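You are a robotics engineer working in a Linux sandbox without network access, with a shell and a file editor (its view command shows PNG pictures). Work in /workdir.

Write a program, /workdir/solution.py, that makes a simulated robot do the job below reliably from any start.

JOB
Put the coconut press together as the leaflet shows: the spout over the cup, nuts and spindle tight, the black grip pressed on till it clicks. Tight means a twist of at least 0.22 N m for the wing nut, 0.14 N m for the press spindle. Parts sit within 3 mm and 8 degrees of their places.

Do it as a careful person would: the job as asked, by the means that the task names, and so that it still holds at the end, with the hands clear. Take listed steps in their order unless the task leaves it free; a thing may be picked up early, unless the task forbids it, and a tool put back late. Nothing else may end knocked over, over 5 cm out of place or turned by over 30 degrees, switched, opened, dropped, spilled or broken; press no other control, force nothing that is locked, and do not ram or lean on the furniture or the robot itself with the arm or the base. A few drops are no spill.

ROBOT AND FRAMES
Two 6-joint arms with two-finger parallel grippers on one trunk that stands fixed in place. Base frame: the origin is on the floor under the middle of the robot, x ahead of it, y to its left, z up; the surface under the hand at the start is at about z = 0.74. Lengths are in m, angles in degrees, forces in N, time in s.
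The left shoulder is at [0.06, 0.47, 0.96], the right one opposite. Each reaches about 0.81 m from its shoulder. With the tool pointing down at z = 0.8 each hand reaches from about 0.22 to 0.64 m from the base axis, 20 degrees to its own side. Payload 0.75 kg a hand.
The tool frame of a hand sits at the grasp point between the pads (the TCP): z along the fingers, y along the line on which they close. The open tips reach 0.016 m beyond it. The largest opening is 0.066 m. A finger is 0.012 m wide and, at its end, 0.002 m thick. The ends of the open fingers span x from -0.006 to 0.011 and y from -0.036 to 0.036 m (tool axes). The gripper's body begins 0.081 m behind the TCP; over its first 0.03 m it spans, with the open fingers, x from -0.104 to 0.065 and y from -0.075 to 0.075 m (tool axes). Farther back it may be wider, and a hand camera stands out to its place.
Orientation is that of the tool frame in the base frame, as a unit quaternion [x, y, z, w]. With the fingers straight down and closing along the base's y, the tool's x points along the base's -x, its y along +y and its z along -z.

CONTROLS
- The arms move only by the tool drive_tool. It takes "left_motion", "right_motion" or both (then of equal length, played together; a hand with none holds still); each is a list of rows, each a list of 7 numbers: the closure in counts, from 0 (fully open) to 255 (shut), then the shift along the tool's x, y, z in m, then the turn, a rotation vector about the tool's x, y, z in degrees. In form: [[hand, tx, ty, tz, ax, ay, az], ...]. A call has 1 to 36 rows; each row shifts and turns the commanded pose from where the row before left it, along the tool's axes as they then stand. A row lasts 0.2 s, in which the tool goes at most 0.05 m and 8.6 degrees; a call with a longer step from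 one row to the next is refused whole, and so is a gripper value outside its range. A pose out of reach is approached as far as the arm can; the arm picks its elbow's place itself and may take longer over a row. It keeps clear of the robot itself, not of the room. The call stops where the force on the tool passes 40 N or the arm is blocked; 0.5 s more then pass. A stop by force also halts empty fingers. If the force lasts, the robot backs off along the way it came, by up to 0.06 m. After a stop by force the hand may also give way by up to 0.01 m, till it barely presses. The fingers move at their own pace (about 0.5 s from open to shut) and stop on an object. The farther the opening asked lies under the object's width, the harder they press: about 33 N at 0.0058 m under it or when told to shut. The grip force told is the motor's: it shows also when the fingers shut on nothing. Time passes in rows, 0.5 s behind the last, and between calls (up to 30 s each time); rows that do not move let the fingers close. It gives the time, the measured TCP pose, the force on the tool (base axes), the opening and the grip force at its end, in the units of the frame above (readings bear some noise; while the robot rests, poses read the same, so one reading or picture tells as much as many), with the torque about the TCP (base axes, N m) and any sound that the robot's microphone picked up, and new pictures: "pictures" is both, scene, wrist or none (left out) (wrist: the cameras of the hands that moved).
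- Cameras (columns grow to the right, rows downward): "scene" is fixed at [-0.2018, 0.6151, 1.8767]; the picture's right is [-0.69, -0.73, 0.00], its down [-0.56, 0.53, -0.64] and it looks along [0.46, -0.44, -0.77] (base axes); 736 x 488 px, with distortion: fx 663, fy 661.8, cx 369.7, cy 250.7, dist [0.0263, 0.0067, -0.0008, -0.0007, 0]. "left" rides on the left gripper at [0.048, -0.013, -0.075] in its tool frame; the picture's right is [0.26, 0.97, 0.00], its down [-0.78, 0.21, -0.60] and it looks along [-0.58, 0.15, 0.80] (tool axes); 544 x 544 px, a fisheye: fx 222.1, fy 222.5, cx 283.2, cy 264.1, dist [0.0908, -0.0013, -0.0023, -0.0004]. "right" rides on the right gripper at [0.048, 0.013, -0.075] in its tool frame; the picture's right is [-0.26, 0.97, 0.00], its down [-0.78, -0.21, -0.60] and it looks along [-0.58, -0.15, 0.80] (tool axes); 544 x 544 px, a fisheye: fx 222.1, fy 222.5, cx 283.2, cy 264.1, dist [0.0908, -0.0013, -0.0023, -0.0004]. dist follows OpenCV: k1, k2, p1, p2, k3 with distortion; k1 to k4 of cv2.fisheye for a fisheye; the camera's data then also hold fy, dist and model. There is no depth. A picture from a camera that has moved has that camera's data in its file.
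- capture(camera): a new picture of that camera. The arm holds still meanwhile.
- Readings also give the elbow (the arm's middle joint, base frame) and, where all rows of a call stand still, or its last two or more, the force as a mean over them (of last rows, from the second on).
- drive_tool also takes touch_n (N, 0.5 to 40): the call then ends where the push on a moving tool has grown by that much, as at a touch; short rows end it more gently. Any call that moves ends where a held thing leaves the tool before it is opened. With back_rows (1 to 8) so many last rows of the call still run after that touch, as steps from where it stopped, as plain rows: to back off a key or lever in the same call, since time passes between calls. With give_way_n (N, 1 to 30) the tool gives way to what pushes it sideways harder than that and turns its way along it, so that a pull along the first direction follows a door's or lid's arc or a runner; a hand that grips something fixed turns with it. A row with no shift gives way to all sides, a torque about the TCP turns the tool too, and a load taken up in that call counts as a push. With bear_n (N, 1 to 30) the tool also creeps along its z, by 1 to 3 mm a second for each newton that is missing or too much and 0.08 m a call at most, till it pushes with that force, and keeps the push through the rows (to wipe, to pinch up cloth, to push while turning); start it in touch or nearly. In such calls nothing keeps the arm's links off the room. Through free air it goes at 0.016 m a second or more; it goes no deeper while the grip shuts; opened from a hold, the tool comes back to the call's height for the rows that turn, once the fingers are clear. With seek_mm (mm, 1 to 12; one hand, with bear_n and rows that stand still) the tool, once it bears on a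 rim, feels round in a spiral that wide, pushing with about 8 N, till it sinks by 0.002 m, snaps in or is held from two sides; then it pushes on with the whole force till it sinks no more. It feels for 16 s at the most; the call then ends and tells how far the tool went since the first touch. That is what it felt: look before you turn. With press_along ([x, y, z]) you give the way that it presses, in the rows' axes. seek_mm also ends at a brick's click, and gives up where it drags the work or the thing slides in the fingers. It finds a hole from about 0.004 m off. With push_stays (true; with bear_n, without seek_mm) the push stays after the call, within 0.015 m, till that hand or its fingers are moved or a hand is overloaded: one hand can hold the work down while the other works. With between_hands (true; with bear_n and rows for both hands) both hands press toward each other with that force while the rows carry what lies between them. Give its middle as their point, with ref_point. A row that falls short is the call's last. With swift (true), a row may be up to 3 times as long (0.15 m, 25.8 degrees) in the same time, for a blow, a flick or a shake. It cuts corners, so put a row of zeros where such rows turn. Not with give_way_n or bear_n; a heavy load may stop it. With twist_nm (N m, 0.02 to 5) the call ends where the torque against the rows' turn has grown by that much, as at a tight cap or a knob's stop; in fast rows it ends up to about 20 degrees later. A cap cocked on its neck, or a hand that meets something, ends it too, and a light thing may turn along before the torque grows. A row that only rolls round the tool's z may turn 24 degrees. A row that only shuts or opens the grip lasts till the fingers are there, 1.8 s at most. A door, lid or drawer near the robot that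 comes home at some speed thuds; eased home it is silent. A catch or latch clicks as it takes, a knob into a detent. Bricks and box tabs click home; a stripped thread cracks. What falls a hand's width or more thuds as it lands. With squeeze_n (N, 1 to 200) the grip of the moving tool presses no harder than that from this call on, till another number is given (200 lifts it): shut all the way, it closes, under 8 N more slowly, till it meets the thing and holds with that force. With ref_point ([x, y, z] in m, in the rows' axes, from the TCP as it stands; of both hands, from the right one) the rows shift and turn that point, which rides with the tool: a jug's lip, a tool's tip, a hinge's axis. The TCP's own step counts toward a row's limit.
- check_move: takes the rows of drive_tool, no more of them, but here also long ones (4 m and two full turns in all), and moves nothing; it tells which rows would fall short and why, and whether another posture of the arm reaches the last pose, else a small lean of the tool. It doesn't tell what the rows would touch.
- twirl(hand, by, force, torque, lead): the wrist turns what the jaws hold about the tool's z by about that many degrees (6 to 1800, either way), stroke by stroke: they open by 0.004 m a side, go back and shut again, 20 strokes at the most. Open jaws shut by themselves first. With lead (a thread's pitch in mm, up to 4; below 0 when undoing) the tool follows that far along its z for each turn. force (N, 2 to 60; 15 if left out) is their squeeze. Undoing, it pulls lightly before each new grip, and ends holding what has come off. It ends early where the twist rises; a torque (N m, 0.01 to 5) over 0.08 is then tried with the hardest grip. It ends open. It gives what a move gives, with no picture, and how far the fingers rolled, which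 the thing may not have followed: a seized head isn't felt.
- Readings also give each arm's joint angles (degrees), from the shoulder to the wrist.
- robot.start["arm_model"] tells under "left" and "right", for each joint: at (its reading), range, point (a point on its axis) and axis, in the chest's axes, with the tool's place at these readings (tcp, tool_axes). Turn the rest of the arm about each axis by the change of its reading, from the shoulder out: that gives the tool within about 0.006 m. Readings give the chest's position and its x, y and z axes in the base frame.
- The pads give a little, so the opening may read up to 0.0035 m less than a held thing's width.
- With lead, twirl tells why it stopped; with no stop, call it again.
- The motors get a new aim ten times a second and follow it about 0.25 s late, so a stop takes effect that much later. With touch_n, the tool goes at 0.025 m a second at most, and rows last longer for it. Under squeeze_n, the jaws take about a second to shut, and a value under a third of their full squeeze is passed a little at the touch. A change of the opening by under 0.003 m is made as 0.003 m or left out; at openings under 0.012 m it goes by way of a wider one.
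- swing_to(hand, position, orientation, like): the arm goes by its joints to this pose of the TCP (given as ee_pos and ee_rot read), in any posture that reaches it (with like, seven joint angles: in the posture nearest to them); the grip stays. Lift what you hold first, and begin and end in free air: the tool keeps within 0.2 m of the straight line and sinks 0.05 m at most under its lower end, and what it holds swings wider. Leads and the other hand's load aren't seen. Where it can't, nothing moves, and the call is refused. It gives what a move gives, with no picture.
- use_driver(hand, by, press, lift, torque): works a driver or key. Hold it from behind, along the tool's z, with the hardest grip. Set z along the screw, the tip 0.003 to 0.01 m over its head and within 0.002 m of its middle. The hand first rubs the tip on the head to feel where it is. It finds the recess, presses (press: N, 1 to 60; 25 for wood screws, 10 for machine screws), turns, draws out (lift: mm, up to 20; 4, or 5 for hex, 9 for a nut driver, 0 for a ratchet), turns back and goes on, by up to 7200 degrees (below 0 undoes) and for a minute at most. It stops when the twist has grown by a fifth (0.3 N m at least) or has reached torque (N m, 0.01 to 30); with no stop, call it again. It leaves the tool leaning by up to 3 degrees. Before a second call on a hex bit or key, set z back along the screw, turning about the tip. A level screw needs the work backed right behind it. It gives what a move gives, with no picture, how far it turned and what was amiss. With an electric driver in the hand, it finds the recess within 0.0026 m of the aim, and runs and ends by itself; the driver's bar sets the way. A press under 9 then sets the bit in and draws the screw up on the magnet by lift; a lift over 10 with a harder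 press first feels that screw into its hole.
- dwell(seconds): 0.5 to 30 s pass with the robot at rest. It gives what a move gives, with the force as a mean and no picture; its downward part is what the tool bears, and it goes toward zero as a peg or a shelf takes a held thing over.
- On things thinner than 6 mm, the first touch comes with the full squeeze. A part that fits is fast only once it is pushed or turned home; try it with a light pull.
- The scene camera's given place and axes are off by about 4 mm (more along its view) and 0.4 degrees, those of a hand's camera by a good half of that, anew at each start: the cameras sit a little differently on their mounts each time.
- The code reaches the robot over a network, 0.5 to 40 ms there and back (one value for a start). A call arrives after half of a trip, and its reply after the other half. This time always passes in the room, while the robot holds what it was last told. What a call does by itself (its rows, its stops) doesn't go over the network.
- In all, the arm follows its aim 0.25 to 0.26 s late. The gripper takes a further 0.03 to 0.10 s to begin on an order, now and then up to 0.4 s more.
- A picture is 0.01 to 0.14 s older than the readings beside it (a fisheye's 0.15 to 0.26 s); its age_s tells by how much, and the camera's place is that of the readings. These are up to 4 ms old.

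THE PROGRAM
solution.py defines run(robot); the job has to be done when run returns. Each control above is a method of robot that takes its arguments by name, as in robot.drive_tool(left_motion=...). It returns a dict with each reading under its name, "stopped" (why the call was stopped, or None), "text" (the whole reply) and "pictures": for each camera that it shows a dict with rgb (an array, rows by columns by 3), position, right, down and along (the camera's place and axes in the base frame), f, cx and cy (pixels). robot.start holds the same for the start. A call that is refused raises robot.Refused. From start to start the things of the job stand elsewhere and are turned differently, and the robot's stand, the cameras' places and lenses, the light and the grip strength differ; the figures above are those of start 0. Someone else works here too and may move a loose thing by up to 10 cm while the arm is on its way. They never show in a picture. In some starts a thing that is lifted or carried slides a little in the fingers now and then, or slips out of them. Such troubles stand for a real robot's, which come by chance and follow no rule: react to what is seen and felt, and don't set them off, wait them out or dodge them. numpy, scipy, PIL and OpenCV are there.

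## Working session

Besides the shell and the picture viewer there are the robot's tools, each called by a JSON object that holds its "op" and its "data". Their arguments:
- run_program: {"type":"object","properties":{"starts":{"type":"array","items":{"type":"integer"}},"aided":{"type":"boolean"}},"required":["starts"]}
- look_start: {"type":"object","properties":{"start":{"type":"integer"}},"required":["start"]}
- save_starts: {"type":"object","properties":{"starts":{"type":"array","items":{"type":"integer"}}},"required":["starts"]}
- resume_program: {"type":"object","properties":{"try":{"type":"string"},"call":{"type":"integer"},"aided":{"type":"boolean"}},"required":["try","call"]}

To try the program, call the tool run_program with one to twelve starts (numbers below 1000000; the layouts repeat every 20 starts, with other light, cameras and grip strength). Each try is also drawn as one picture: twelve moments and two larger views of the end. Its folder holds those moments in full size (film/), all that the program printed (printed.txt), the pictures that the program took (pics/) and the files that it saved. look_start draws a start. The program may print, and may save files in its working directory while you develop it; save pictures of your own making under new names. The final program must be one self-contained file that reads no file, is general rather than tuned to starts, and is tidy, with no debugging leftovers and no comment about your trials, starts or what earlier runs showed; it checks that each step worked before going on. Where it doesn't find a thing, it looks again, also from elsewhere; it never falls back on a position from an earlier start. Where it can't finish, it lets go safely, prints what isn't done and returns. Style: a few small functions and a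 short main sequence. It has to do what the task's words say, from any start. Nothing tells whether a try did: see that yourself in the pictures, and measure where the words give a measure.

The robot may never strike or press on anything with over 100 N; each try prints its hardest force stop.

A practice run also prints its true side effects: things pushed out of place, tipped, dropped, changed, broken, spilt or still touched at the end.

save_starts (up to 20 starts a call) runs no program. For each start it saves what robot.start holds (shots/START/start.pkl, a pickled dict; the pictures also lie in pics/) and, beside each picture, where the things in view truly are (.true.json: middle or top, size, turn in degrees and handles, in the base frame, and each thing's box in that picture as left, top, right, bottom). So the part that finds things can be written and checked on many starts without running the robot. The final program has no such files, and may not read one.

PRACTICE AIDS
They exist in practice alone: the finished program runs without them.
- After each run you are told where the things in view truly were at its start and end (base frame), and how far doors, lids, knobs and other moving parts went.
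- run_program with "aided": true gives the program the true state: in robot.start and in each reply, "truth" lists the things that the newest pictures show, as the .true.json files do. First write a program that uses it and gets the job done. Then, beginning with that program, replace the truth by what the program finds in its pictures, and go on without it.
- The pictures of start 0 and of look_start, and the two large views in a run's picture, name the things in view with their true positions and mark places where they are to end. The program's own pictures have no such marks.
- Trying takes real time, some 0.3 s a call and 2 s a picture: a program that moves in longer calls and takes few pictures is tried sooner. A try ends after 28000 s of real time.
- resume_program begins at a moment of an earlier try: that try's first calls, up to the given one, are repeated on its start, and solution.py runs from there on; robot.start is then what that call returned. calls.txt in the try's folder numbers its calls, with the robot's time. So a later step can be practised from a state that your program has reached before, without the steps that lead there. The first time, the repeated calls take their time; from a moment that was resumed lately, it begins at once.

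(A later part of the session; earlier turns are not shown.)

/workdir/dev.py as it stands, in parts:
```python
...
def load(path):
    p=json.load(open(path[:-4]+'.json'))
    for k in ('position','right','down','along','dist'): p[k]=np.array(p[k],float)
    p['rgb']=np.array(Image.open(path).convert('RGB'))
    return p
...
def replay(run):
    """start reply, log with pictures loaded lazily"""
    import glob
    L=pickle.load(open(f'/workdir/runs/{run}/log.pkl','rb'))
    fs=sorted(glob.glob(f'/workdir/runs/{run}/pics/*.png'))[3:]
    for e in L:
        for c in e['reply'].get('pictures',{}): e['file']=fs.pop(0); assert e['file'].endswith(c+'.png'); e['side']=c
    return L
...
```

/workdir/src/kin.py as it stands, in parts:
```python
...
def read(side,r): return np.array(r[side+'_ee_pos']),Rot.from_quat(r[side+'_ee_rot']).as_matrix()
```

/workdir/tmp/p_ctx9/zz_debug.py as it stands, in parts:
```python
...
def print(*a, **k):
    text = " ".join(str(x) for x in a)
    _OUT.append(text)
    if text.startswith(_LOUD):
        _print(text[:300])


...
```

```bash
cd /workdir && cat p/a_geometry.py p/b_vision.py
```

```text
"""Assembles the coconut press with two arms, guided by the hand cameras.

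Every thing is a small edge model that is fitted to the pictures. One Kalman filter holds the things' poses
together with the errors of the arms' readings, so that each picture also calibrates the arm that took it.
"""
import cv2
import numpy as np
from scipy.linalg import block_diag
from scipy.ndimage import maximum_filter
from scipy.optimize import linear_sum_assignment
from scipy.signal import fftconvolve
from scipy.spatial import ConvexHull
from scipy.spatial.transform import Rotation

X, Y, Z = np.eye(3)
MM, DEG = 0.001, np.pi / 180
TABLE = 0.74
inv, norm = np.linalg.inv, np.linalg.norm


class Trouble(Exception):
    """A step has not worked."""


# ---------------------------------------------------------------- poses

def turn(vector):
    return cv2.Rodrigues(np.asarray(vector, float))[0]


def pose(place=(0, 0, 0), axes=None):
    T = np.eye(4)
    T[:3, 3] = place
    if axes is not None:
        T[:3, :3] = axes
    return T


def flat(x=0.0, y=0.0, z=0.0, yaw=0.0):
    return pose((x, y, z), turn(Z * yaw))


def turns(step, whole=2 * np.pi):
    """Turns about the upright; a step of 0 stands for a round thing."""
    return [flat(yaw=yaw) for yaw in np.arange(0, max(whole - 1e-6, 1e-6), step or 15 * DEG)]


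def raised(T, height):
    return pose(Z * height) @ T


def backed(T, distance):
    return T @ pose(-Z * distance)


def apply(T, points):
    return np.asarray(points, float) @ T[:3, :3].T + T[:3, 3]


def nudge(T, d):
    """T shifted and turned by the six numbers d, in its own axes."""
    return T @ pose(d[:3], turn(d[3:]))


def between(A, B):
    """The six numbers by which A has to be nudged to give B."""
    D = inv(A) @ B
    return np.r_[D[:3, 3], Rotation.from_matrix(D[:3, :3]).as_rotvec()]


def yaw_of(T):
    return np.arctan2(T[1, 0] - T[0, 1], T[0, 0] + T[1, 1])


def tilt_of(T):
    return np.arccos(min(1.0, abs(T[2, 2])))


def wrapped(angle, period=2 * np.pi):
    return (angle + period / 2) % period - period / 2


def unit(v):
    return v / (norm(v, axis=-1, keepdims=True) + 1e-12)


def spread(mm, deg):
    return np.r_[np.ones(3) * mm * MM, np.ones(3) * deg * DEG]


def pointing(place, yaw=0.0, lean=0.0):
    """A tool pose: fingers down, the camera facing along yaw, the tips leaning that way by lean."""
    return pose(place, turn(Z * yaw) @ turn(Y * (np.pi - lean)))


# ---------------------------------------------------------------- the arms' links

UPPER, FORE, HAND, BEND = 0.30594, 0.3, 0.1997, np.arctan2(0.06, 0.3)
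LOWEST, HIGHEST = np.radians([[-170, -100, 24, -170, 8, -170], [170, 66, 174, 170, 122, 170]])


def tool_at(shoulder, q):
    base = turn(Z * q[0])
    forearm = base @ turn(Y * (q[1] + q[2]))
    axes = forearm @ turn(Z * q[3]) @ turn(Y * q[4]) @ turn(Z * q[5])
    return pose(shoulder + base @ turn(Y * (q[1] + BEND))[:, 2] * UPPER + forearm[:, 2] * FORE + axes[:, 2] * HAND, axes)


def point_slope(q, point):
    """How a point that rides with the tool moves with each joint."""
    return np.array([apply(tool_at(0, q + d) - tool_at(0, q), point) for d in 1e-6 * np.eye(6)]).T / 1e-6


def joints_for(shoulder, T):
    """The joint angles for a tool pose; the elbow comes out straight where the pose is too far."""
    wrist = T[:3, 3] - T[:3, 2] * HAND - shoulder
    bend = np.arccos(min(1.0, (wrist @ wrist - UPPER ** 2 - FORE ** 2) / (2 * UPPER * FORE)))
    waist = np.arctan2(wrist[1], wrist[0])
    upper = np.arctan2(norm(wrist[:2]), wrist[2]) - np.arctan2(FORE * np.sin(bend), UPPER + FORE * np.cos(bend))
    M = (turn(Z * waist) @ turn(Y * (upper + bend))).T @ T[:3, :3]
    return np.array([waist, upper - BEND, bend + BEND, np.arctan2(M[1, 2], M[0, 2]),
                     np.arccos(np.clip(M[2, 2], -1, 1)), np.arctan2(M[2, 1], -M[2, 0])])


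from a_geometry import *
# ---------------------------------------------------------------- pictures and edge models

class View:
    """One fisheye picture: its lens and its colour layers."""

    def __init__(self, pic):
        self.pic = pic
        rgb = pic["rgb"].astype(np.float32)
        lum = rgb.mean(2)
        grey = (np.ptp(rgb, axis=2) < 0.3 * lum) & (lum > 70) & (rgb.max(2) < 245)
        white = np.median(rgb[grey] / lum[grey, None], 0) if grey.sum() > 500 else np.ones(3)
        self.rgb = rgb = (rgb / white).astype(np.float32)
        layers = np.dstack([rgb.mean(2), rgb[..., 0] - rgb[..., 1], rgb[..., 2] - rgb[..., 1]])
        self.layers = cv2.GaussianBlur(layers, (0, 0), 0.6)

    def pixels(self, Q):
        """Where points given in the camera's axes show."""
        pic, k = self.pic, self.pic["dist"]
        r = np.hypot(Q[..., 0], Q[..., 1]) + 1e-12
        a = np.arctan2(r, Q[..., 2])
        s = a * np.polyval([k[3], k[2], k[1], k[0], 1], a * a) / r
        return np.stack([pic["f"] * Q[..., 0] * s + pic["cx"], pic["fy"] * Q[..., 1] * s + pic["cy"]], -1)

    def inside(self, uv, margin=4):
        h, w = self.rgb.shape[:2]
        u, v = uv[..., 0], uv[..., 1]
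        return ((np.hypot(u - self.pic["cx"], v - self.pic["cy"]) < 272 - margin)
                & (u > margin) & (v > margin) & (u < w - margin) & (v < min(h, 440) - margin))

    def at(self, image, uv):
        shape = uv.shape[:-1]
        flat_uv = uv.reshape(-1, 2).astype(np.float32)
        count = len(flat_uv)
        grid = np.resize(flat_uv, (count // 1000 + 1, 1000, 2))
        out = cv2.remap(image, grid, None, cv2.INTER_CUBIC, borderMode=cv2.BORDER_REPLICATE)
        return out.reshape((-1,) + image.shape[2:])[:count].reshape(shape + image.shape[2:])


# An edge's kind says what is greater on its inner side than on its outer side.
LIGHT, DARK, RED, UNRED, BLUE, UNBLUE, ANY = range(7)


class Shape:
    """A rigid thing as edges to look for and solids that hide what lies behind them."""

    stance, spout = np.eye(4), None

    def __init__(self, step=0.003):
        self.step, self.fixed, self.walls, self.tubes, self.bands, self.hulls, self.creases = step, [], [], [], [], [], []

    def line(self, a, b, kind, weight=1.0, facing=None):
        """A straight edge; seen from above, its inner side is on the left of the way from a to b."""
        a, b = np.array(a, float), np.array(b, float)
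        n = max(2, int(norm(b - a) / self.step))
        P = a + np.outer((np.arange(n) + 0.5) / n, b - a)
        self._add(P, np.tile(unit(b - a), (n, 1)), kind, weight, facing)
        return self

    def circle(self, r, z, kind, weight=1.0, at=(0, 0), facing=None):
        n = max(16, int(2 * np.pi * r / self.step))
        a = (np.arange(n) + 0.5) * 2 * np.pi / n
        out = np.c_[np.cos(a), np.sin(a), 0 * a]
        self._add(out * r + [at[0], at[1], z], np.cross(Z, out), kind, weight, facing)
        return self

    def _add(self, P, T, kind, weight, facing):
        self.fixed.append((P, T, kind, weight, facing))

    def wall(self, r0, z0, r1, z1, kind, weight=1.0, at=(0, 0)):
        """The two outlines of an upright round wall."""
        self.walls.append((np.array([at[0], at[1], 0.0]), r0, z0, r1, z1, kind, weight))
        return self

    def lathe(self, profile, at=(0, 0)):
        self.bands += [(at[0], at[1], *a, *b) for a, b in zip(profile, profile[1:])]
        return self

    def box(self, low, high):
        return self.hull([(x, y, z) for x in (low[0], high[0]) for y in (low[1], high[1]) for z in (low[2], high[2])])

    def hull(self, corners, kind=None, pairs=()):
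        """A convex solid; the edges between the given pairs of corners count where they are its outline."""
        corners = np.array(corners, float)
        self.hulls.append(ConvexHull(corners).equations)
        for i, j in pairs:
            n = max(2, int(norm(corners[j] - corners[i]) / self.step))
            P = corners[i] + np.outer((np.arange(n) + 0.5) / n, corners[j] - corners[i])
            self.creases.append((P, corners, kind))
        return self

    def edges(self, eye):
        """Points, tangents, kinds and weights of the edges, for a camera at eye."""
        out = []
        for P, T, kind, weight, facing in self.fixed:
            keep = np.ones(len(P), bool)
            if facing is not None:
                keep = np.sum(unit(eye - P) * np.cross(T, Z), 1) * facing > (0.05 if facing > 0 else -0.05)
            out.append((P[keep], T[keep], kind, weight))
        for P, corners, kind in self.creases:
            way = unit(P[-1] - P[0])
            side = (corners - P[0]) @ unit(np.cross(way, eye - P[0]))
            if side.max() < 1e-4 or side.min() > -1e-4:
                out.append((P, np.tile(way * -np.sign(side.sum()), (len(P), 1)), kind, 1))
        for P, T, r, kind, weight in self.tubes:
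            out.append((P + r * unit(np.cross(T, eye - P)), T, kind, weight))
        for c, r0, z0, r1, z1, kind, weight in self.walls:
            e, slope = eye - c, (r1 - r0) / (z1 - z0)
            cos = (r0 + slope * (e[2] - z0)) / (np.hypot(e[0], e[1]) + 1e-9)
            if abs(cos) > 0.8:
                continue
            n = max(2, int((z1 - z0) / self.step))
            for side in (1, -1):
                a = np.arctan2(e[1], e[0]) + side * np.arccos(cos)
                way = np.array([np.cos(a), np.sin(a), 0])
                low, high = c + way * r0 + Z * z0, c + way * r1 + Z * z1
                P = low + np.outer((np.arange(n) + 0.5) / n, high - low)
                out.append((P, np.tile(side * unit(high - low), (n, 1)), kind, weight))
        return (np.vstack([o[0] for o in out]), np.vstack([o[1] for o in out]),
                np.concatenate([np.full(len(o[0]), o[2]) for o in out]),
                np.concatenate([np.full(len(o[0]), float(o[3])) for o in out]))

    def skin(self, step=0.01):
        """Points spread over the round solids and along the fixed edges."""
        points = [P[::int(step / self.step)] for P, *_ in self.fixed]
        for x, y, r0, z0, r1, z1 in self.bands:
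            for r, z in np.linspace((r0, z0), (r1, z1), int(np.hypot(r1 - r0, z1 - z0) / step) + 2):
                a = np.linspace(0, 2 * np.pi, int(2 * np.pi * r / step) + 4)[1:]
                points.append(np.c_[x + r * np.cos(a), y + r * np.sin(a), z + 0 * a])
        return np.vstack(points)

    def hides(self, eye, P, slack=0.002):
        """Which of the points P are hidden from eye by this thing."""
        D = P - eye
        last = 1 - slack / norm(D, axis=1)
        hidden = np.zeros(len(P), bool)
        with np.errstate(divide="ignore", invalid="ignore"):
            for faces in self.hulls:
                rate = D @ faces[:, :3].T
                t = -(faces[:, :3] @ eye + faces[:, 3] + 5e-5) / rate
                enter, leave = np.where(rate < 0, t, -np.inf).max(1), np.where(rate >= 0, t, np.inf).min(1)
                hidden |= (enter < leave) & (enter < last) & (leave > 0)
            for x, y, r0, z0, r1, z1 in self.bands:
                e = eye - [x, y, 0]
                if z0 == z1:
                    t = (z0 - e[2]) / D[:, 2]
                    r = np.hypot(e[0] + t * D[:, 0], e[1] + t * D[:, 1])
                    hidden |= (t > 0) & (t < last) & (r >= min(r0, r1)) & (r < max(r0, r1) - 1e-5)
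                    continue
                slope = (r1 - r0) / (z1 - z0)
                r = r0 - 2e-5 + slope * (e[2] - z0)
                a = D[:, 0] ** 2 + D[:, 1] ** 2 - (slope * D[:, 2]) ** 2
                b = D[:, :2] @ e[:2] - r * slope * D[:, 2]
                root = np.sqrt(b * b - a * (e[:2] @ e[:2] - r * r))
                for t in ((-b - root) / a, (-b + root) / a):
                    z = e[2] + t * D[:, 2]
                    hidden |= (t > 0) & (t < last) & (z > min(z0, z1)) & (z < max(z0, z1))
        return hidden


class Tipped:
    """The shape of a round thing with this profile (mm) that lies on its side; stance is its pose then."""

    step, spout = 0.002, None

    def __init__(self, profile, kind):
        profile = MM * np.array(profile)
        self.upright = Shape(self.step).lathe([(0, 0), *profile, (0, profile[-1, 1])]).circle(*profile[0], ANY)
        for low, high in zip(profile, profile[1:]):
            self.upright.circle(*high, ANY)
            if high[1] > low[1]:
                self.upright.wall(*low, *high, kind)
        radius, height = profile.max(0)
        self.stance = pose((0, height / 2, radius), turn(X * np.pi / 2))

    def edges(self, eye):
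        P, tangent, kind, weight = self.upright.edges(apply(inv(self.stance), eye))
        return apply(self.stance, P), tangent @ self.stance[:3, :3].T, kind, weight

    def hides(self, eye, P):
        return self.upright.hides(apply(inv(self.stance), eye), apply(inv(self.stance), P))

    def skin(self):
        return apply(self.stance, self.upright.skin())


def visible_edges(view, shape, T, others=()):
    """The edges of a thing at T (camera's axes) that show beside the other things, and what share of it they are."""
    eye = inv(T)[:3, 3]
    P, tangent, kind, weight = shape.edges(eye)
    Q, facing = apply(T, P), ~shape.hides(eye, P)
    keep = facing & view.inside(view.pixels(Q))
    for other, place in others:
        back = inv(place)
        keep &= ~other.hides(back[:3, 3], apply(back, Q))
    return P[keep], tangent[keep], kind[keep], weight[keep], keep.sum() / max(1, facing.sum())


def edge_lines(view, T, P, tangent):
    """Pixels, outward normals and lengths in pixels for each metre of edge points."""
    uv = view.pixels(apply(T, P))
    way = (view.pixels(apply(T, P + 1e-5 * tangent)) - uv) / 1e-5
    length = norm(way, axis=-1)
    return uv, np.stack([-way[..., 1], way[..., 0]], -1) / length[..., None], length


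def contrast(view, uv, normal, kind):
    """How strongly the picture shows an edge of this kind at uv, relative to the light there."""
    a, b = view.at(view.layers, uv - 0.6 * normal), view.at(view.layers, uv + 0.6 * normal)
    d = a - b
    choices = [d[..., 0], -d[..., 0], d[..., 1], -d[..., 1], d[..., 2], -d[..., 2],
               np.sqrt(d[..., 0] ** 2 + 0.3 * d[..., 1] ** 2 + 0.3 * d[..., 2] ** 2)]
    return np.choose(np.broadcast_to(kind, d.shape[:-1]), choices), (a[..., 0] + b[..., 0]) / 2


def edge_candidates(view, uv, normal, kind, reach):
    """For each edge point the offsets along its normal at which the picture has such an edge, and their worth."""
    offsets = np.arange(-reach - 1, reach + 1.01, 0.5)
    along = np.c_[normal[:, 1], -normal[:, 0]]
    grid = uv[:, None, None] + offsets[:, None, None] * normal[:, None, None] + np.array([-1, 0, 1])[:, None] * along[:, None, None]
    c, lum = contrast(view, grid, normal[:, None, None], kind[:, None, None])
    c, lum = c.mean(2), lum.mean(2)
    left, mid, right = c[:, :-2], c[:, 1:-1], c[:, 2:]
    peak = (mid > left) & (mid >= right) & (mid > 1.5)
    strength = np.where(peak, mid / (lum[:, 1:-1] + 40), 0)
    place = offsets[1:-1] + 0.25 * (left - right) / np.minimum(left - 2 * mid + right, -1e-6)
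    best = np.argsort(-strength, 1)[:, :max(2, int(reach / 2.5))]
    strength = np.take_along_axis(strength, best, 1)
    return np.where(strength > 0, np.take_along_axis(place, best, 1), 1e3), strength ** 2 / (strength ** 2 + 0.05 ** 2)


class Fit:
    """The pose of a thing in the camera's axes, fitted to its edges near a guess."""

    def __init__(self, view, shape, guess, cov, others=(), riders=(), start=None):
        root = np.linalg.cholesky(cov)
        self.T, self.cov = guess if start is None else start, cov
        self.score = self.shown = self.size = 0.0
        for stage in range(0 if start is None else 1, 3):
            blockers = list(others) + [(s, self.T @ place) for s, place in riders]
            P, tangent, kind, weight, shown = visible_edges(view, shape, self.T, blockers)
            if len(P) < 8:
                return
            uv, normal, length = edge_lines(view, self.T, P, tangent)
            weight = weight * np.minimum(1, length * shape.step / 3)
            J = np.stack([np.sum((view.pixels(apply(nudge(self.T, d), P)) - uv) * normal, 1) / 1e-5
                          for d in 1e-5 * np.eye(6)], 1)
            A = J @ root
            now = np.linalg.solve(root, between(guess, self.T))
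            wide = np.clip(2.5 * np.percentile(norm(A, axis=1), 80), 3, 45)
            span = wide if stage == 0 else min(wide, 7 - 2 * stage)
            offset, worth = edge_candidates(view, uv, normal, kind, np.ceil(span))
            starts = self._starts(A, offset, worth, weight) if stage == 0 else np.zeros((1, 6))
            widths = [w for w in (8, 5, 3, 2, 1.5, 1, 0.8, 0.7, 0.7) if w <= max(1, span / 3)]
            step, match, hold = self._settle(A, offset, worth, weight, now, starts, widths)
            self.T = nudge(self.T, root @ step)
        self.score, self.shown, self.size = np.sum(weight * match) / weight.sum(), shown, weight.sum() / shown
        self.cov = root @ inv(np.eye(6) + A.T @ (hold[:, None] * A)) @ root.T

    def merit(self):
        """The score, lowered where only a part of the thing shows."""
        return self.score - 0.5 * (1 - self.shown) ** 2

    def support(self):
        """The merit, counting the more the more edges the shape has in the picture."""
        return (self.merit() - 0.12) * self.size

    @staticmethod
    def _starts(A, offset, worth, weight):
        """The most promising of many poses spread as widely as the guess is unsure."""
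        tries = np.random.default_rng(0).normal(size=(3000, 6))
        tries[0] = 0
        some = slice(None, None, len(A) // 150 + 1)
        width = np.clip(0.3 * np.median(norm(A, axis=1)), 0.8, 4)
        miss = (offset[some] - (tries @ A[some].T)[..., None]).astype(np.float32)
        score = (worth[some] * np.exp(-0.5 * (miss / width) ** 2)).max(2) @ weight[some]
        return tries[np.argsort(-score)[:24]]

    @staticmethod
    def _settle(A, offset, worth, weight, now, steps, widths):
        trust = weight * min(1.0, 60 / weight.sum()) / 0.5 ** 2
        for width in widths:
            miss = offset - (steps @ A.T)[..., None]
            pull = worth / (1 + (miss / (1.5 * width)) ** 2) ** 2
            pick = pull.argmax(2)[..., None]
            match = np.take_along_axis(pull, pick, 2)[..., 0]
            aim = np.take_along_axis(np.broadcast_to(offset, miss.shape), pick, 2)[..., 0]
            hold = match * trust / max(1, width) ** 2
            H = np.einsum("kn,ni,nj->kij", hold, A, A, optimize=True) + np.eye(6)
            steps = np.linalg.solve(H, ((hold * aim) @ A - now)[..., None])[..., 0]
        best = np.argmax(match @ trust * 0.25 - 0.5 * np.sum((now + steps) ** 2, 1))
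        return steps[best], match[best], hold[best]


def spout_turn(view, shape, T):
    """The turn that lays the spout of a thing at T (camera's axes) on the one streak beside its rim, if there is one."""
    trials = turns(2 * DEG)
    colour = view.at(view.layers, view.pixels(np.array([apply(T @ trial, shape.spout[2:]) for trial in trials])))
    pale = sum(np.roll(colour[..., 0] - colour[..., 1], shift, 0) for shift in (-1, 0, 1)) / 3
    sides = np.array([np.roll(pale, shift, 0) for shift in (-4, 4)])
    streak = np.percentile(np.maximum(pale - sides.max(0), sides.min(0) - pale) / (colour[..., 0] + 40), 35, axis=1)
    rival = np.roll(streak, -streak.argmax())[8:-7].max()
    return trials[streak.argmax()] if streak.max() > max(0.1, 2 * rival) else None


def table_grid(xs, ys, z):
    return np.stack(np.meshgrid(xs, ys, [z], indexing="ij"), -1)[:, :, 0]


def likely_places(view, camera, shape, foot, region, yaws, cell):
    """Scores and poses, the best first, at which the picture shows the upper edges of a shape standing at foot."""
    P, tangent, kind, weight = shape.edges(Z)
    shown = ~shape.hides(Z, P) & (abs(tangent[:, 2]) < 0.5)
    P, kind, weight = P[shown], kind[shown], weight[shown] / weight[shown].sum()
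    spots, inward, levels = P @ [1, 1j, 0] / cell, tangent[shown] @ [1j, -1, 0], np.round(P[:, 2] / (3 * cell))
    rim = int(abs(spots).max()) + 2
    xs, ys = (np.arange(low - rim * cell, high + rim * cell, cell) for low, high in region)
    grid = table_grid(xs, ys, foot)
    score = np.zeros((len(yaws), len(xs) - 2 * rim, len(ys) - 2 * rim))
    for level, sort in set(zip(levels, kind)):
        here = (levels == level) & (kind == sort)
        uv = view.pixels(apply(inv(camera), grid + Z * P[here, 2].mean()))
        image = cv2.GaussianBlur(view.at(view.layers, uv), (0, 0), 0.7)
        dx, dy = np.gradient(image, axis=(0, 1))
        slope = (dx + 1j * dy) / (image[..., :1] + 40) * view.inside(uv)[..., None]
        if sort == ANY:
            power, field = 2, (slope ** 2).sum(2) / ((abs(slope) ** 2).sum(2) + 0.03 ** 2)
        else:
            power, field = 1, (-1) ** sort * slope[..., sort // 2] / np.hypot(abs(slope[..., sort // 2]), 0.03)
        for layer, spin in zip(score, np.exp(1j * np.array(yaws))):
            at, kernel = np.round(spots[here] * spin), np.zeros((2 * rim + 1,) * 2, complex)
            index = rim - at.real.astype(int), rim - at.imag.astype(int)
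            np.add.at(kernel, index, weight[here] * np.conj(inward[here] * spin) ** power)
            layer += fftconvolve(field, kernel, "valid").real
    peaks = np.argwhere(score == maximum_filter(score, (5, 7, 7), mode=("wrap", "nearest", "nearest")))
    peaks = peaks[np.argsort(-score[tuple(peaks.T)])]
    return [(score[k, i, j], flat(xs[i + rim], ys[j + rim], foot, yaws[k])) for k, i, j in peaks[:20]]
```

```bash
cd /workdir && python3 build.py out=tmp/final.py && cat > tmp/lint.py <<'E'
import ast,re,sys,collections
s=open(sys.argv[1]).read(); t=ast.parse(s)
words=collections.Counter(re.findall(r'[A-Za-z_]\w*',s))
for n in ast.walk(t):
    if isinstance(n,(ast.FunctionDef,ast.ClassDef)):
        if words[n.name]<2: print('unused',n.name)
        if isinstance(n,ast.FunctionDef) and n.end_lineno-n.lineno>24: print('long',n.name,n.end_lineno-n.lineno+1)
        if isinstance(n,ast.FunctionDef):
            body=collections.Counter(x.id for x in ast.walk(n) if isinstance(x,ast.Name) and isinstance(x.ctx,ast.Load))
            for a in n.args.args:
                if a.arg not in body and a.arg!='self': print('unused arg',n.name,a.arg)
            for x in ast.walk(n):
                if isinstance(x,ast.Name) and isinstance(x.ctx,ast.Store) and x.id not in body and x.id!='_': print('unused var',n.name,x.id)
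    if isinstance(n,ast.Attribute) and isinstance(n.ctx,ast.Store) and len(re.findall(r'\.'+n.attr+r'\b',s))<2: print('unused attr',n.attr)
    if isinstance(n,ast.Name) and isinstance(n.ctx,ast.Store) and words[n.id]<2: print('unused name',n.id)
L=s.splitlines()
print('over120',sum(len(l)>120 for l in L),'over130',sum(len(l)>130 for l in L),'max',max(map(len,L)))
print([l for l in L if 'debug' in l or 'print(' in l or 'truth' in l])
E
python3 tmp/lint.py tmp/final.py; awk 'length>120{print FILENAME":"FNR": "$0}' p/[a-y]_*.py | grep -v "# debug"; cat p/c_shapes.py
```

```text
1730 lines
long likely_places 28
unused var likely_places layer
unused var likely_places layer
long pull_frame 27
unused run
long edges 30
long hides 27
unused name BLUE
over120 38 over130 5 max 146
['            print(f"Starting over: {trouble}")', '            print(f"The {arm.side} hand is not parked: {trouble}")', '        print("The press is put together.")', '        print(f"Stopped: {trouble}. Not finished: {\'; \'.join(name for _, name in steps)}.")']
p/a_geometry.py:106:     return pose(shoulder + base @ turn(Y * (q[1] + BEND))[:, 2] * UPPER + forearm[:, 2] * FORE + axes[:, 2] * HAND, axes)
p/b_vision.py:50:         self.step, self.fixed, self.walls, self.tubes, self.bands, self.hulls, self.creases = step, [], [], [], [], [], []
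p/b_vision.py:220:     grid = uv[:, None, None] + offsets[:, None, None] * normal[:, None, None] + np.array([-1, 0, 1])[:, None] * along[:, None, None]
p/b_vision.py:296:     """The turn that lays the spout of a thing at T (camera's axes) on the one streak beside its rim, if there is one."""
p/c_shapes.py:21:     knuckle = [(x, y, z) for y in (5.5, 25) for x, z in ((19, -33), (25, -44), (26, -56), (-24, -50), (-24, -75), (24, -75))]
p/c_shapes.py:36:         shape.circle(0.01125, 0.0155, UNRED, at=at).circle(0.0071, 0.1348, LIGHT, at=at).circle(0.00306, 0.204, LIGHT, at=at)
p/c_shapes.py:125:     return shape.lathe(MM * np.array([(14.6, 28), (14.6, 47), (13.2, 49.3), (4.8, 49.3), (4.8, 58.5), (3.4, 60), (0, 60)]))
p/d_world.py:202:         """One small step that takes a point of the tool toward its upright line in the goal pose, and up by about rise."""
p/d_world.py:218:             if norm(miss[:2]) < across and abs(miss[2]) < along and norm(turning[:2]) < 1.2 and abs(turning[2]) < swivel:
p/d_world.py:281:         near, wide = (Fit(self.view, thing.shape, guess, cov + more, *hiding) for more in (0, thing.scatter(far, about)))
p/e_plan.py:13:         grips = [flat(yaw=(yaw - 90 * side) * DEG) @ pointing((0, side * rim * MM, (top - depth / 2) * MM), 0, lean * DEG)
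p/e_plan.py:23:         self.arm, self.width, self.ready, self.lies, self.period = arm, width * MM, ready, [ready, *fallen], ready.period
p/e_plan.py:24:         self.radius, self.peg = norm(ready.skin[:, :2], axis=1).max(), Shape().lathe(MM * np.array([(peg[0], 0), peg])).skin()
p/e_plan.py:37:         self.base, self.place, self.entry, self.keyed, self.drop = base, np.array(place) * MM, entry * MM, keyed, drop * MM
p/e_plan.py:41:         """It is screwed till the wrist feels that twist: in a grip, or by fingers that stand fork apart against its wings."""
p/e_plan.py:49: HEELS = MM * np.array([(x, y * side, z) for x, y, z in ((66, 25, -68), (-120, 25, -92), (0, 76, -81)) for side in (1, -1)])
p/e_plan.py:77:     return np.inf if np.any(margin < [4, 4, 4, 4, 4, 10]) else np.sum((np.maximum(0, [0, 0, 26, 0, 0, 20] - margin) / 10) ** 2) + 0.02 * q[5] ** 2
p/f_bench.py:23:         self.cup = Part(arm, "cup", 49.2, Lie(vessel(0.0246, 0.0223, 0.042, 0.003, 0.002), 42, 16)).goes(frame, (0, -53, 12), 5)
p/f_bench.py:34:         lies = Lie(spacer_shape(), 40, 16), Lie(Tipped([(9.3, 0), (9.3, 40), (4.6, 40)], DARK), 35, 10, period=180, leans=ASLANT)
p/f_bench.py:35:         self.spacers = [Part(arm, "spacer", 18.6, *lies, peg=(3, 10)).goes(frame, (x, 30, 135), 69, drop=2) for x in (-75, 75)]
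p/f_bench.py:39:         self.washers = [Part(arm, "washer", 26, *lies, peg=(8, 16)).goes(frame, (x, 30, 189), 15, drop=6) for x in (-75, 75)]
p/f_bench.py:42:         tipped = Lie(Tipped([(4.6, 0), (4.6, 27), (14.6, 27), (14.6, 48), (4.2, 49), (4.2, 59)], UNBLUE), 45, 12, period=360, leans=ASLANT)
p/f_bench.py:43:         self.spindle = Part(arm, "spindle", 29.2, Lie(spindle_shape(), 49, 15, foot=3, shift=0, leans=[0]), tipped, peg=(11, 28))
p/f_bench.py:45:         self.star = Part(arm, "star grip", 47, Lie(star_shape(), 29, 12, period=60)).goes(self.spindle, (0, 0, 49), 11, drop=2)
p/f_bench.py:56:         for T, half, height in ((self.trays[arm], (0.132, 0.167), TRAY), (self.frame.pose(), (0.1, 0.09), TABLE + 0.009)):
p/f_bench.py:80:             fit = look.search(self.frame, self.frame.shape, TABLE, region, np.radians(np.arange(0, 360, 6)), 0.004, 8)[0]
p/f_bench.py:123:         for middle, swivel, reach in ((tray, 0, 0.16), (lost, 45, 0.2), (tray - (0.05, 0), -45, 0.26), (tray + (0.07, 0), 90, 0.26)):
p/f_bench.py:162:             for fit in look.search(part, lie.shape, ground + lie.foot, region, np.arange(0, lie.period or step, step), 0.0015, 6):
p/f_bench.py:172:             for sighting in sorted(self.sightings(look, part, ground, region, fallen), key=lambda sighting: -sighting[0]):
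p/g_frame.py:54:     x, y, yaws = np.meshgrid(np.arange(0.32, 0.4, 0.005), np.arange(*strip[:2], 0.003), np.radians(np.arange(150, 186, 3)))
p/g_frame.py:84:         return hardship(arm, [raised(first, 0.105), first], 0.04, others) + strain(arm, last) + strain(arm, raised(last, 0.105)) - 3 * along
p/h_place.py:38:             putting, put = easiest(arm, puts, lambda T: way_to_seat(bench, part, seat @ T @ grip), part.width + 0.01, points)
p/h_place.py:63:     if not (holds(part) and look.tracks(part, spread(0.8, 1.5) * slide, spread(5, 12) * slide, least, part.ready.pinch)):
p/h_place.py:128:     arm.settle(tool_for(bench, part, turned, part.entry + 0.003), 0.0006, 0.0015, part.local()[:3, 3], 0.35 if part.keyed else 2)
p/h_place.py:142:         arm.inch(tool_for(bench, part, turned, height + left), part.local()[:3, 3], 0 if pushing else -min(left, 0.0025))
p/h_place.py:174:     return not askew and norm(off[:2]) < 0.003 and off[2] < 0.003 and tilt_of(part.pose()) < max(6 * DEG, 0.003 / part.radius)
p/h_place.py:215:         arm.move(raised(arm.pose(), max(0.02, part.entry + 0.015 - off_seat(bench, part)[2]) * (arm.pose()[2, 3] < HIGH)), 0.01)
p/y_main.py:52:              (mount_bar, "spacers, cross bar, washers"), (tighten_nuts, "wing nuts"), (mount_spindle, "spindle, star grip")]
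from b_vision import *
# ---------------------------------------------------------------- the things' shapes

def finger_outline(gap):
    shape = Shape(1.2 * MM)
    corners = MM * np.array([(8.8, 0.12, 16.4), (-1.1, 0.12, 16.4), (8.8, 1.76, 16.4), (-1.1, 1.76, 16.4),
                             (13.5, 3.2, -8.8), (13.9, 12.45, -8.8), (-24.2, 6.44, -48), (-24.2, 12, -48)])
    window = MM * np.array([(2.5, 2.0, -3), (-13.3, 6.4, -48), (10.6, 5.8, -42)])
    for side in (1, -1):
        shape.hull((corners + Y * gap / 2) * [1, side, 1], ANY, [(0, 1), (0, 2), (0, 4), (2, 5), (1, 6)])
        apex, *feet = (window + Y * gap / 2) * [1, side, 1]
        for foot in feet:
            shape.line(apex, foot, ANY, 0.6)
    return shape


def finger_bulk(gap):
    shape = Shape()
    blade = [(9.7, -0.7, 17), (-2, -0.7, 17), (9.7, 2.6, 17), (-2, 2.6, 17),
             (20, 5, -34), (20, 25, -34), (-26, 5.6, -50), (-26, 14, -50)]
    knuckle = [(x, y, z) for y in (5.5, 25) for x, z in ((19, -33), (25, -44), (26, -56), (-24, -50), (-24, -75), (24, -75))]
    for side in (1, -1):
        for part in (blade, knuckle):
            shape.hull((np.array(part) * MM + Y * gap / 2) * [1, side, 1])
    return shape


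def frame_shape():
    shape = Shape(0.003)
    corners = np.array([[-1, -1], [1, -1], [1, 1], [-1, 1], [-1, -1]]) * [0.1, 0.09]
    for a, b in zip(corners, corners[1:]):
        shape.line([*a, 0.0092], [*b, 0.0092], RED, facing=-1).line([*a, 0.0063], [*b, 0.0063], RED, facing=1)
    shape.circle(0.0277, 0.0722, LIGHT, at=(0, 0.03)).lathe([(0, 0.0722), (0.0277, 0.0722), (0.0285, 0)], (0, 0.03))
    shape.step = 0.0015
    for at in ((-0.075, 0.03), (0.075, 0.03)):
        shape.circle(0.01125, 0.0155, UNRED, at=at).circle(0.0071, 0.1348, LIGHT, at=at).circle(0.00306, 0.204, LIGHT, at=at)
        shape.wall(0.0069, 0.016, 0.0069, 0.134, ANY, 0.5, at).wall(0.0039, 0.135, 0.0039, 0.202, ANY, 0.5, at)
        shape.lathe(MM * np.array([(0, 204), (3.06, 204), (3.9, 202), (3.9, 134.8), (7.1, 134.8), (6.9, 0)]), at)
    shape.circle(0.0268, 0.0168, DARK, at=(0, -0.053), facing=-1).circle(0.028, 0.0168, LIGHT, at=(0, -0.053), facing=1)
    shape.step = 0.003
    return shape


def tray_shape(kind):
    shape, points, tangents = Shape(0.005), [], []
    arc = (np.arange(7) + 0.5) / 7 * np.pi / 2
    for quarter in range(4):
        u, v = (0.114, 0.149) if quarter % 2 == 0 else (0.149, 0.114)
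        t, axes = np.arange(0.0025 - v, v, 0.005), turn(Z * quarter * np.pi / 2)
        points += [np.c_[u + 0.018 + 0 * t, t, 0.014 + 0 * t] @ axes.T,
                   np.c_[u + 0.018 * np.cos(arc), v + 0.018 * np.sin(arc), 0.014 + 0 * arc] @ axes.T]
        tangents += [np.tile(Y, (len(t), 1)) @ axes.T, np.c_[-np.sin(arc), np.cos(arc), 0 * arc] @ axes.T]
    shape.tubes.append((np.vstack(points), np.vstack(tangents), 0.003, kind, 1))
    return shape


def vessel(outer, inner, height, floor, step):
    shape = Shape(step).circle(outer, height, LIGHT).circle(inner, height, DARK).circle(inner, floor, ANY, 0.5)
    shape.wall(outer, 0, outer, height, ANY, 0.7).circle(outer, 0.0005, ANY, 0.7)
    return shape.lathe([(outer, 0), (outer, height), (inner, height), (inner, floor), (0, floor)])


def strainer_shape():
    shape = Shape(0.002).circle(0.0266, 0.024, LIGHT).circle(0.0243, 0.024, DARK)
    shape.circle(0.0194, 0.0156, DARK).circle(0.0194, 0.003, LIGHT, 0.5)
    return shape.lathe(MM * np.array([(21, 0), (21, 15), (26.6, 24), (24.3, 24), (19.4, 15.6), (19.4, 3), (0, 3)]))


def pan_shape():
    shape = Shape(0.003).circle(0.052, 0.028, LIGHT).circle(0.0497, 0.028, DARK)
    shape.circle(0.0383, 0.0127, ANY, 0.5).circle(0.0515, 0.0103, ANY, 0.5)
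    shape.spout = np.linspace((0, -0.053, 0.0155), (0, -0.075, 0.0142), 12)
    shape.tubes += [(shape.spout, np.tile(-Y * side, (12, 1)), 0.005, UNRED, 3) for side in (1, -1)]
    shape.line((-0.0025, -0.0787, 0.0138), (0.0025, -0.0787, 0.0138), ANY)
    return shape.lathe(MM * np.array([(0, 10.3), (51.5, 10.3), (52, 28), (49.7, 28), (49.5, 12.3), (0, 12.3)]))


def plunger_shape():
    shape = Shape(0.002).circle(0.032, 0.006, LIGHT).circle(0.0085, 0.038, ANY).circle(0.0085, 0.006, ANY)
    shape.wall(0.0085, 0.006, 0.0085, 0.038, ANY)
    return shape.lathe(MM * np.array([(32, 0), (32, 6), (8.5, 6), (8.5, 38), (0, 38)]))


def spacer_shape():
    shape = Shape(0.0015).circle(0.0093, 0.04, ANY).circle(0.0046, 0.0394, DARK).circle(0.0093, 0, DARK)
    shape.wall(0.0093, 0, 0.0093, 0.04, DARK)
    return shape.lathe(MM * np.array([(9.3, 0), (9.3, 40), (6, 40), (4.6, 39.4)]))


def bar_shape():
    shape = Shape(0.003)
    corners = np.array([[-1, -1], [1, -1], [1, 1], [-1, 1], [-1, -1]]) * [0.094, 0.015]
    for a, b in zip(corners, corners[1:]):
        shape.line([*a, 0.014], [*b, 0.014], ANY)
    shape.step = 0.0015
    for x, radius in ((-0.075, 0.00465), (0, 0.0065), (0.075, 0.00465)):
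        shape.circle(radius, 0.014, DARK, at=(x, 0))
    shape.step = 0.003
    return shape.box((-0.094, -0.015, 0), (0.094, 0.015, 0.014))


def washer_shape():
    shape = Shape(0.0015).circle(0.0127, 0.004, ANY).circle(0.00455, 0.004, ANY)
    shape.circle(0.0127, 0, ANY, facing=1).circle(0.00455, 0, ANY)
    return shape.lathe(MM * np.array([(12.7, 0), (12.7, 4), (4.55, 4), (4.55, 0)]))


def nut_shape():
    shape = Shape(0.001).circle(0.0083, 0.0116, LIGHT).circle(0.0046, 0.0116, DARK)
    shape.circle(0.0082, 0.0005, ANY, 0.5, facing=1).wall(0.0082, 0, 0.0083, 0.0116, ANY, 0.5)
    wing = [(5.7, 11.6), (11.7, 22), (19.5, 22), (20.1, 11.7), (11.9, 3), (8, 2.3)]
    for side in (1, -1):
        faces = [MM * np.array([(side * x, y, z) for x, z in wing]) for y in (-1.6, 1.6)]
        for face in faces:
            for a, b, weight in zip(face, face[1:], (1, 1, 0.5, 0.5, 0.5)):
                shape.line(a, b, ANY, weight)
        shape.line(faces[0][2], faces[1][2], ANY).hull(np.vstack(faces))
    return shape.lathe([(0.0082, 0), (0.0083, 0.0116), (0.0046, 0.0116)])


def spindle_shape():
    shape = Shape(0.0015).circle(0.0146, 0.047, UNBLUE, facing=-1).circle(0.0146, 0.028, UNBLUE, facing=1)
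    shape.circle(0.0034, 0.06, ANY).circle(0.0048, 0.0493, ANY).circle(0.0132, 0.0493, ANY, 0.5, facing=1)
    shape.wall(0.0146, 0.028, 0.0146, 0.047, UNBLUE).wall(0.0048, 0.0493, 0.0048, 0.058, ANY)
    return shape.lathe(MM * np.array([(14.6, 28), (14.6, 47), (13.2, 49.3), (4.8, 49.3), (4.8, 58.5), (3.4, 60), (0, 60)]))


def star_shape():
    def outline(a, z):
        radius = 0.0246 - 0.0019 * np.cos(6 * a)
        return np.c_[radius * np.cos(a), radius * np.sin(a), z + 0 * a]

    shape, a = Shape(0.002), (np.arange(78) + 0.5) / 78 * 2 * np.pi
    for z, facing in ((0.0265, -1), (0.0158, 1)):
        shape.fixed.append((outline(a, z), unit(outline(a + 1e-4, z) - outline(a, z)), DARK, 1, facing))
    return shape.lathe(MM * np.array([(10, 0), (10, 16), (20, 16), (20, 26.5), (0, 26.5)]))
```

```bash
cd /workdir && sed -n '120,200p' p/zz_debug.py; cat off.py | head -50; grep -n "def pairs" -A22 dev.py; ls runs/040_start74 | grep -v ck_; ls runs/040_start74/pics | head -8
```

```text
        np.array(r[arm.side + "_ft_force"]), np.array(r[arm.side + "_wrist_torque"]), (arm.aim - arm.q) / DEG)
    if goal is not None:
        s += " miss %s %s" % ((arm.pose()[:3, 3] - goal[:3, 3]) * 1e3, between(goal, arm.pose())[3:] / DEG)
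    print(s)


_plain_run = run


def run(robot):
    global SPY
    SPY, t = Spy(robot), _time.process_time()
    try:
        _plain_run(SPY)
    except Exception:
        print(_tb.format_exc())
        _print(_tb.format_exc()[-400:])
    finally:
        try:
            TRUTH["end"] = SPY.capture(camera="scene").get("truth")
        except Exception:
            pass
        print("calls", SPY.n, "cpu %.0f" % (_time.process_time() - t))
        _pickle.dump((_light(SPY.start), LOG), open("log.pkl", "wb"))
        open("debug.txt", "w").write("\n".join(_OUT) + "\n")


def _truth_of(thing):
    T, key = thing.pose(), thing.name.split()[-1]
    same = [t for t in TRUTH.get("now", []) if key in t["name"] and "tray" not in t["name"]]
    if same:
        t = min(same, key=lambda t: norm(np.array(t["centre"][:2]) - T[:2, 3]))
        return "TRUE", t["centre"], t["yaw"], t["tilt"], t["foot_top_z"]
"""offline: from off import *; b,look=at('012_start12',417)"""
from dev import *
import os,subprocess
subprocess.run('python3 build.py p/x7.py debug out=tmp/sol.py',shell=True,stdout=subprocess.DEVNULL)
exec(open('/workdir/tmp/sol.py').read())
class _F:
    Refused=Exception; n=0
    def __init__(s,start): s.start=start
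_cache={}
def at(run,n):
    global SPY
    if run not in _cache: _cache[run]=logpics(run)
    s,L,P=_cache[run]; e=P[n]; SPY=_F(s); SPY.n=n
    b=Bench(SPY); restore(b,e['state']); arm=getattr(b,e['side'])
    look=Look.__new__(Look); look.arm,look.camera,look.things,look.belief=arm,arm.camera,[b.frame]+b.parts,arm.belief
    look.view=View(dict(e['reply']['pictures'][e['side']],rgb=np.array(Image.open(e['file']).convert('RGB'))))
    TRUTH['now']=e['reply'].get('truth') or []
    return b,look
def ov(look,things,scale=500,box=None,fingers=False):
    eye=inv(look.camera.pose()); items=[(t.shape,eye@t.pose()) for t in things]
    if fingers: return overlay(look.view,items+[(finger_outline(look.arm.gap),inv(look.camera.local()))],box=box,scale=scale)
    return overlay(look.view,items,box=box,scale=scale,others=[(finger_bulk(look.arm.gap),inv(look.camera.local()))])
_dbg=print
def print(*a,**k):
    if not (a and isinstance(a[0],str) and a[0].startswith("   ")): _print(*a,**k)
91:def pairs(run):
92-    import glob
93-    L=pickle.load(open(f'/workdir/runs/{run}/log.pkl','rb'))
94-    fs=sorted(glob.glob(f'/workdir/runs/{run}/pics/*.png'))[3:]; out={}
95-    for e in L:
96-        for c in e['pictures']:
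97-            pos=e['pictures'][c]['position']
98-            for f in fs:
99-                if f.endswith(c+'.png') and np.allclose(json.load(open(f[:-4]+'.json'))['position'],pos,atol=1e-6): out[f.split('/')[-1][:-4]]=e; fs.remove(f); break
100-    return out
101-def bundle(make,q,free,obs,iters=6,verbose=True,priors=None):
102-    """obs: list of dict(view,T,cov,others,args). Adjusts shape parameters and poses."""
103-    import b_vision as vis
104-    q=dict(q)
105-    for it in range(iters):
106-        H=np.eye(len(free))/0.002**2;g=np.zeros(len(free));sc=[]
107-        for o in obs:
108-            args=o.get('args',()); sh=make(q,*args); v=o['view']; o.setdefault('G',o['T'])
109-            F=vis.Fit(v,sh,o['T'],o['cov'],o.get('others',()),reach=o.get('reach',4)); o['T']=T=F.T; o['fit']=F; sc.append(F.score)
110-            if F.count==0: continue
111-            P,tan,uv,n,match,off,hold=F.marks; eye=vis.inv(T)[:3,3]
112-            uv=v.pixels(vis.apply(T,P)); miss=off-np.sum((uv-F.marks[2])*n,1)[:,None]; r=np.take_along_axis(miss,np.abs(miss).argmin(1)[:,None],1)[:,0]; r[np.abs(r)>3]=0
113-            P0=sh.edges(eye)[0]; from scipy.spatial import cKDTree
calls.txt
debug.txt
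film
film.png
log.pkl
pics
printed.txt
solution.py
000_left.json
000_left.png
000_right.json
000_right.png
000_scene.json
000_scene.png
005_left.json
005_left.png
```

```bash
cd /workdir && cat > replay.py <<'E'
"""python3 replay.py file.py RUN : replays a recorded run's replies through a build and compares the calls."""
import sys,pickle,glob,numpy as np
from PIL import Image
src,run=sys.argv[1:3]
start,L=pickle.load(open(f'runs/{run}/log.pkl','rb'))
files=sorted((f for f in glob.glob(f'runs/{run}/pics/*.png') if not f.endswith('scene.png') and '/000_' not in f),key=lambda f:int(f.split('/')[-1].split('_')[0]))
class Done(BaseException): pass
class R:
    class Refused(Exception): pass
    def __init__(s): s.start,s.i,s.k,s.worst=start,0,0,0
    def __getattr__(s,name):
        def call(**kw):
            e=L[s.i]; s.i+=1
            ok=e['tool']==name and e['kw'].keys()==kw.keys()
            for k in kw if ok else ():
                a,b=kw[k],e['kw'][k]
                if isinstance(a,str): ok&=a==b
                elif np.shape(a)!=np.shape(b): ok=False
                else: d=np.abs(np.array(a)-b).max(); s.worst=max(s.worst,d); ok&=d<1e-4
            if not ok: print(run,'DIFFERS at call',s.i,name,{k:np.shape(v) for k,v in kw.items()},{k:np.shape(v) for k,v in e['kw'].items()},s.worst); raise Done
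            r=dict(e['reply']); r.pop('truth',None); r['pictures']=dict(r.get('pictures') or {})
            for c in r['pictures']:
                f=files[s.k]; s.k+=1; assert f.endswith(c+'.png'),(f,c,s.i)
                r['pictures'][c]=dict(r['pictures'][c],rgb=np.array(Image.open(f).convert('RGB')))
            return r
        return call
g={}; exec(compile(open(src).read(),src,'exec'),g); r=R()
try: g['run'](r); print(run,'same for',r.i,'of',len(L)-1,'calls; worst',r.worst)
except Done: pass
E
(ulimit -v 3300000; time timeout 500 python3 replay.py tmp/final.py 040_start74)
```

```text
Starting over: the left hand was stopped: stopped in row 8 (left hand): the held thing left the tool; the commanded pose is now the measured one
The press is put together.
040_start74 same for 894 of 894 calls; worst 0
real	1m12.817s
user	2m6.381s
sys	0m2.198s
```

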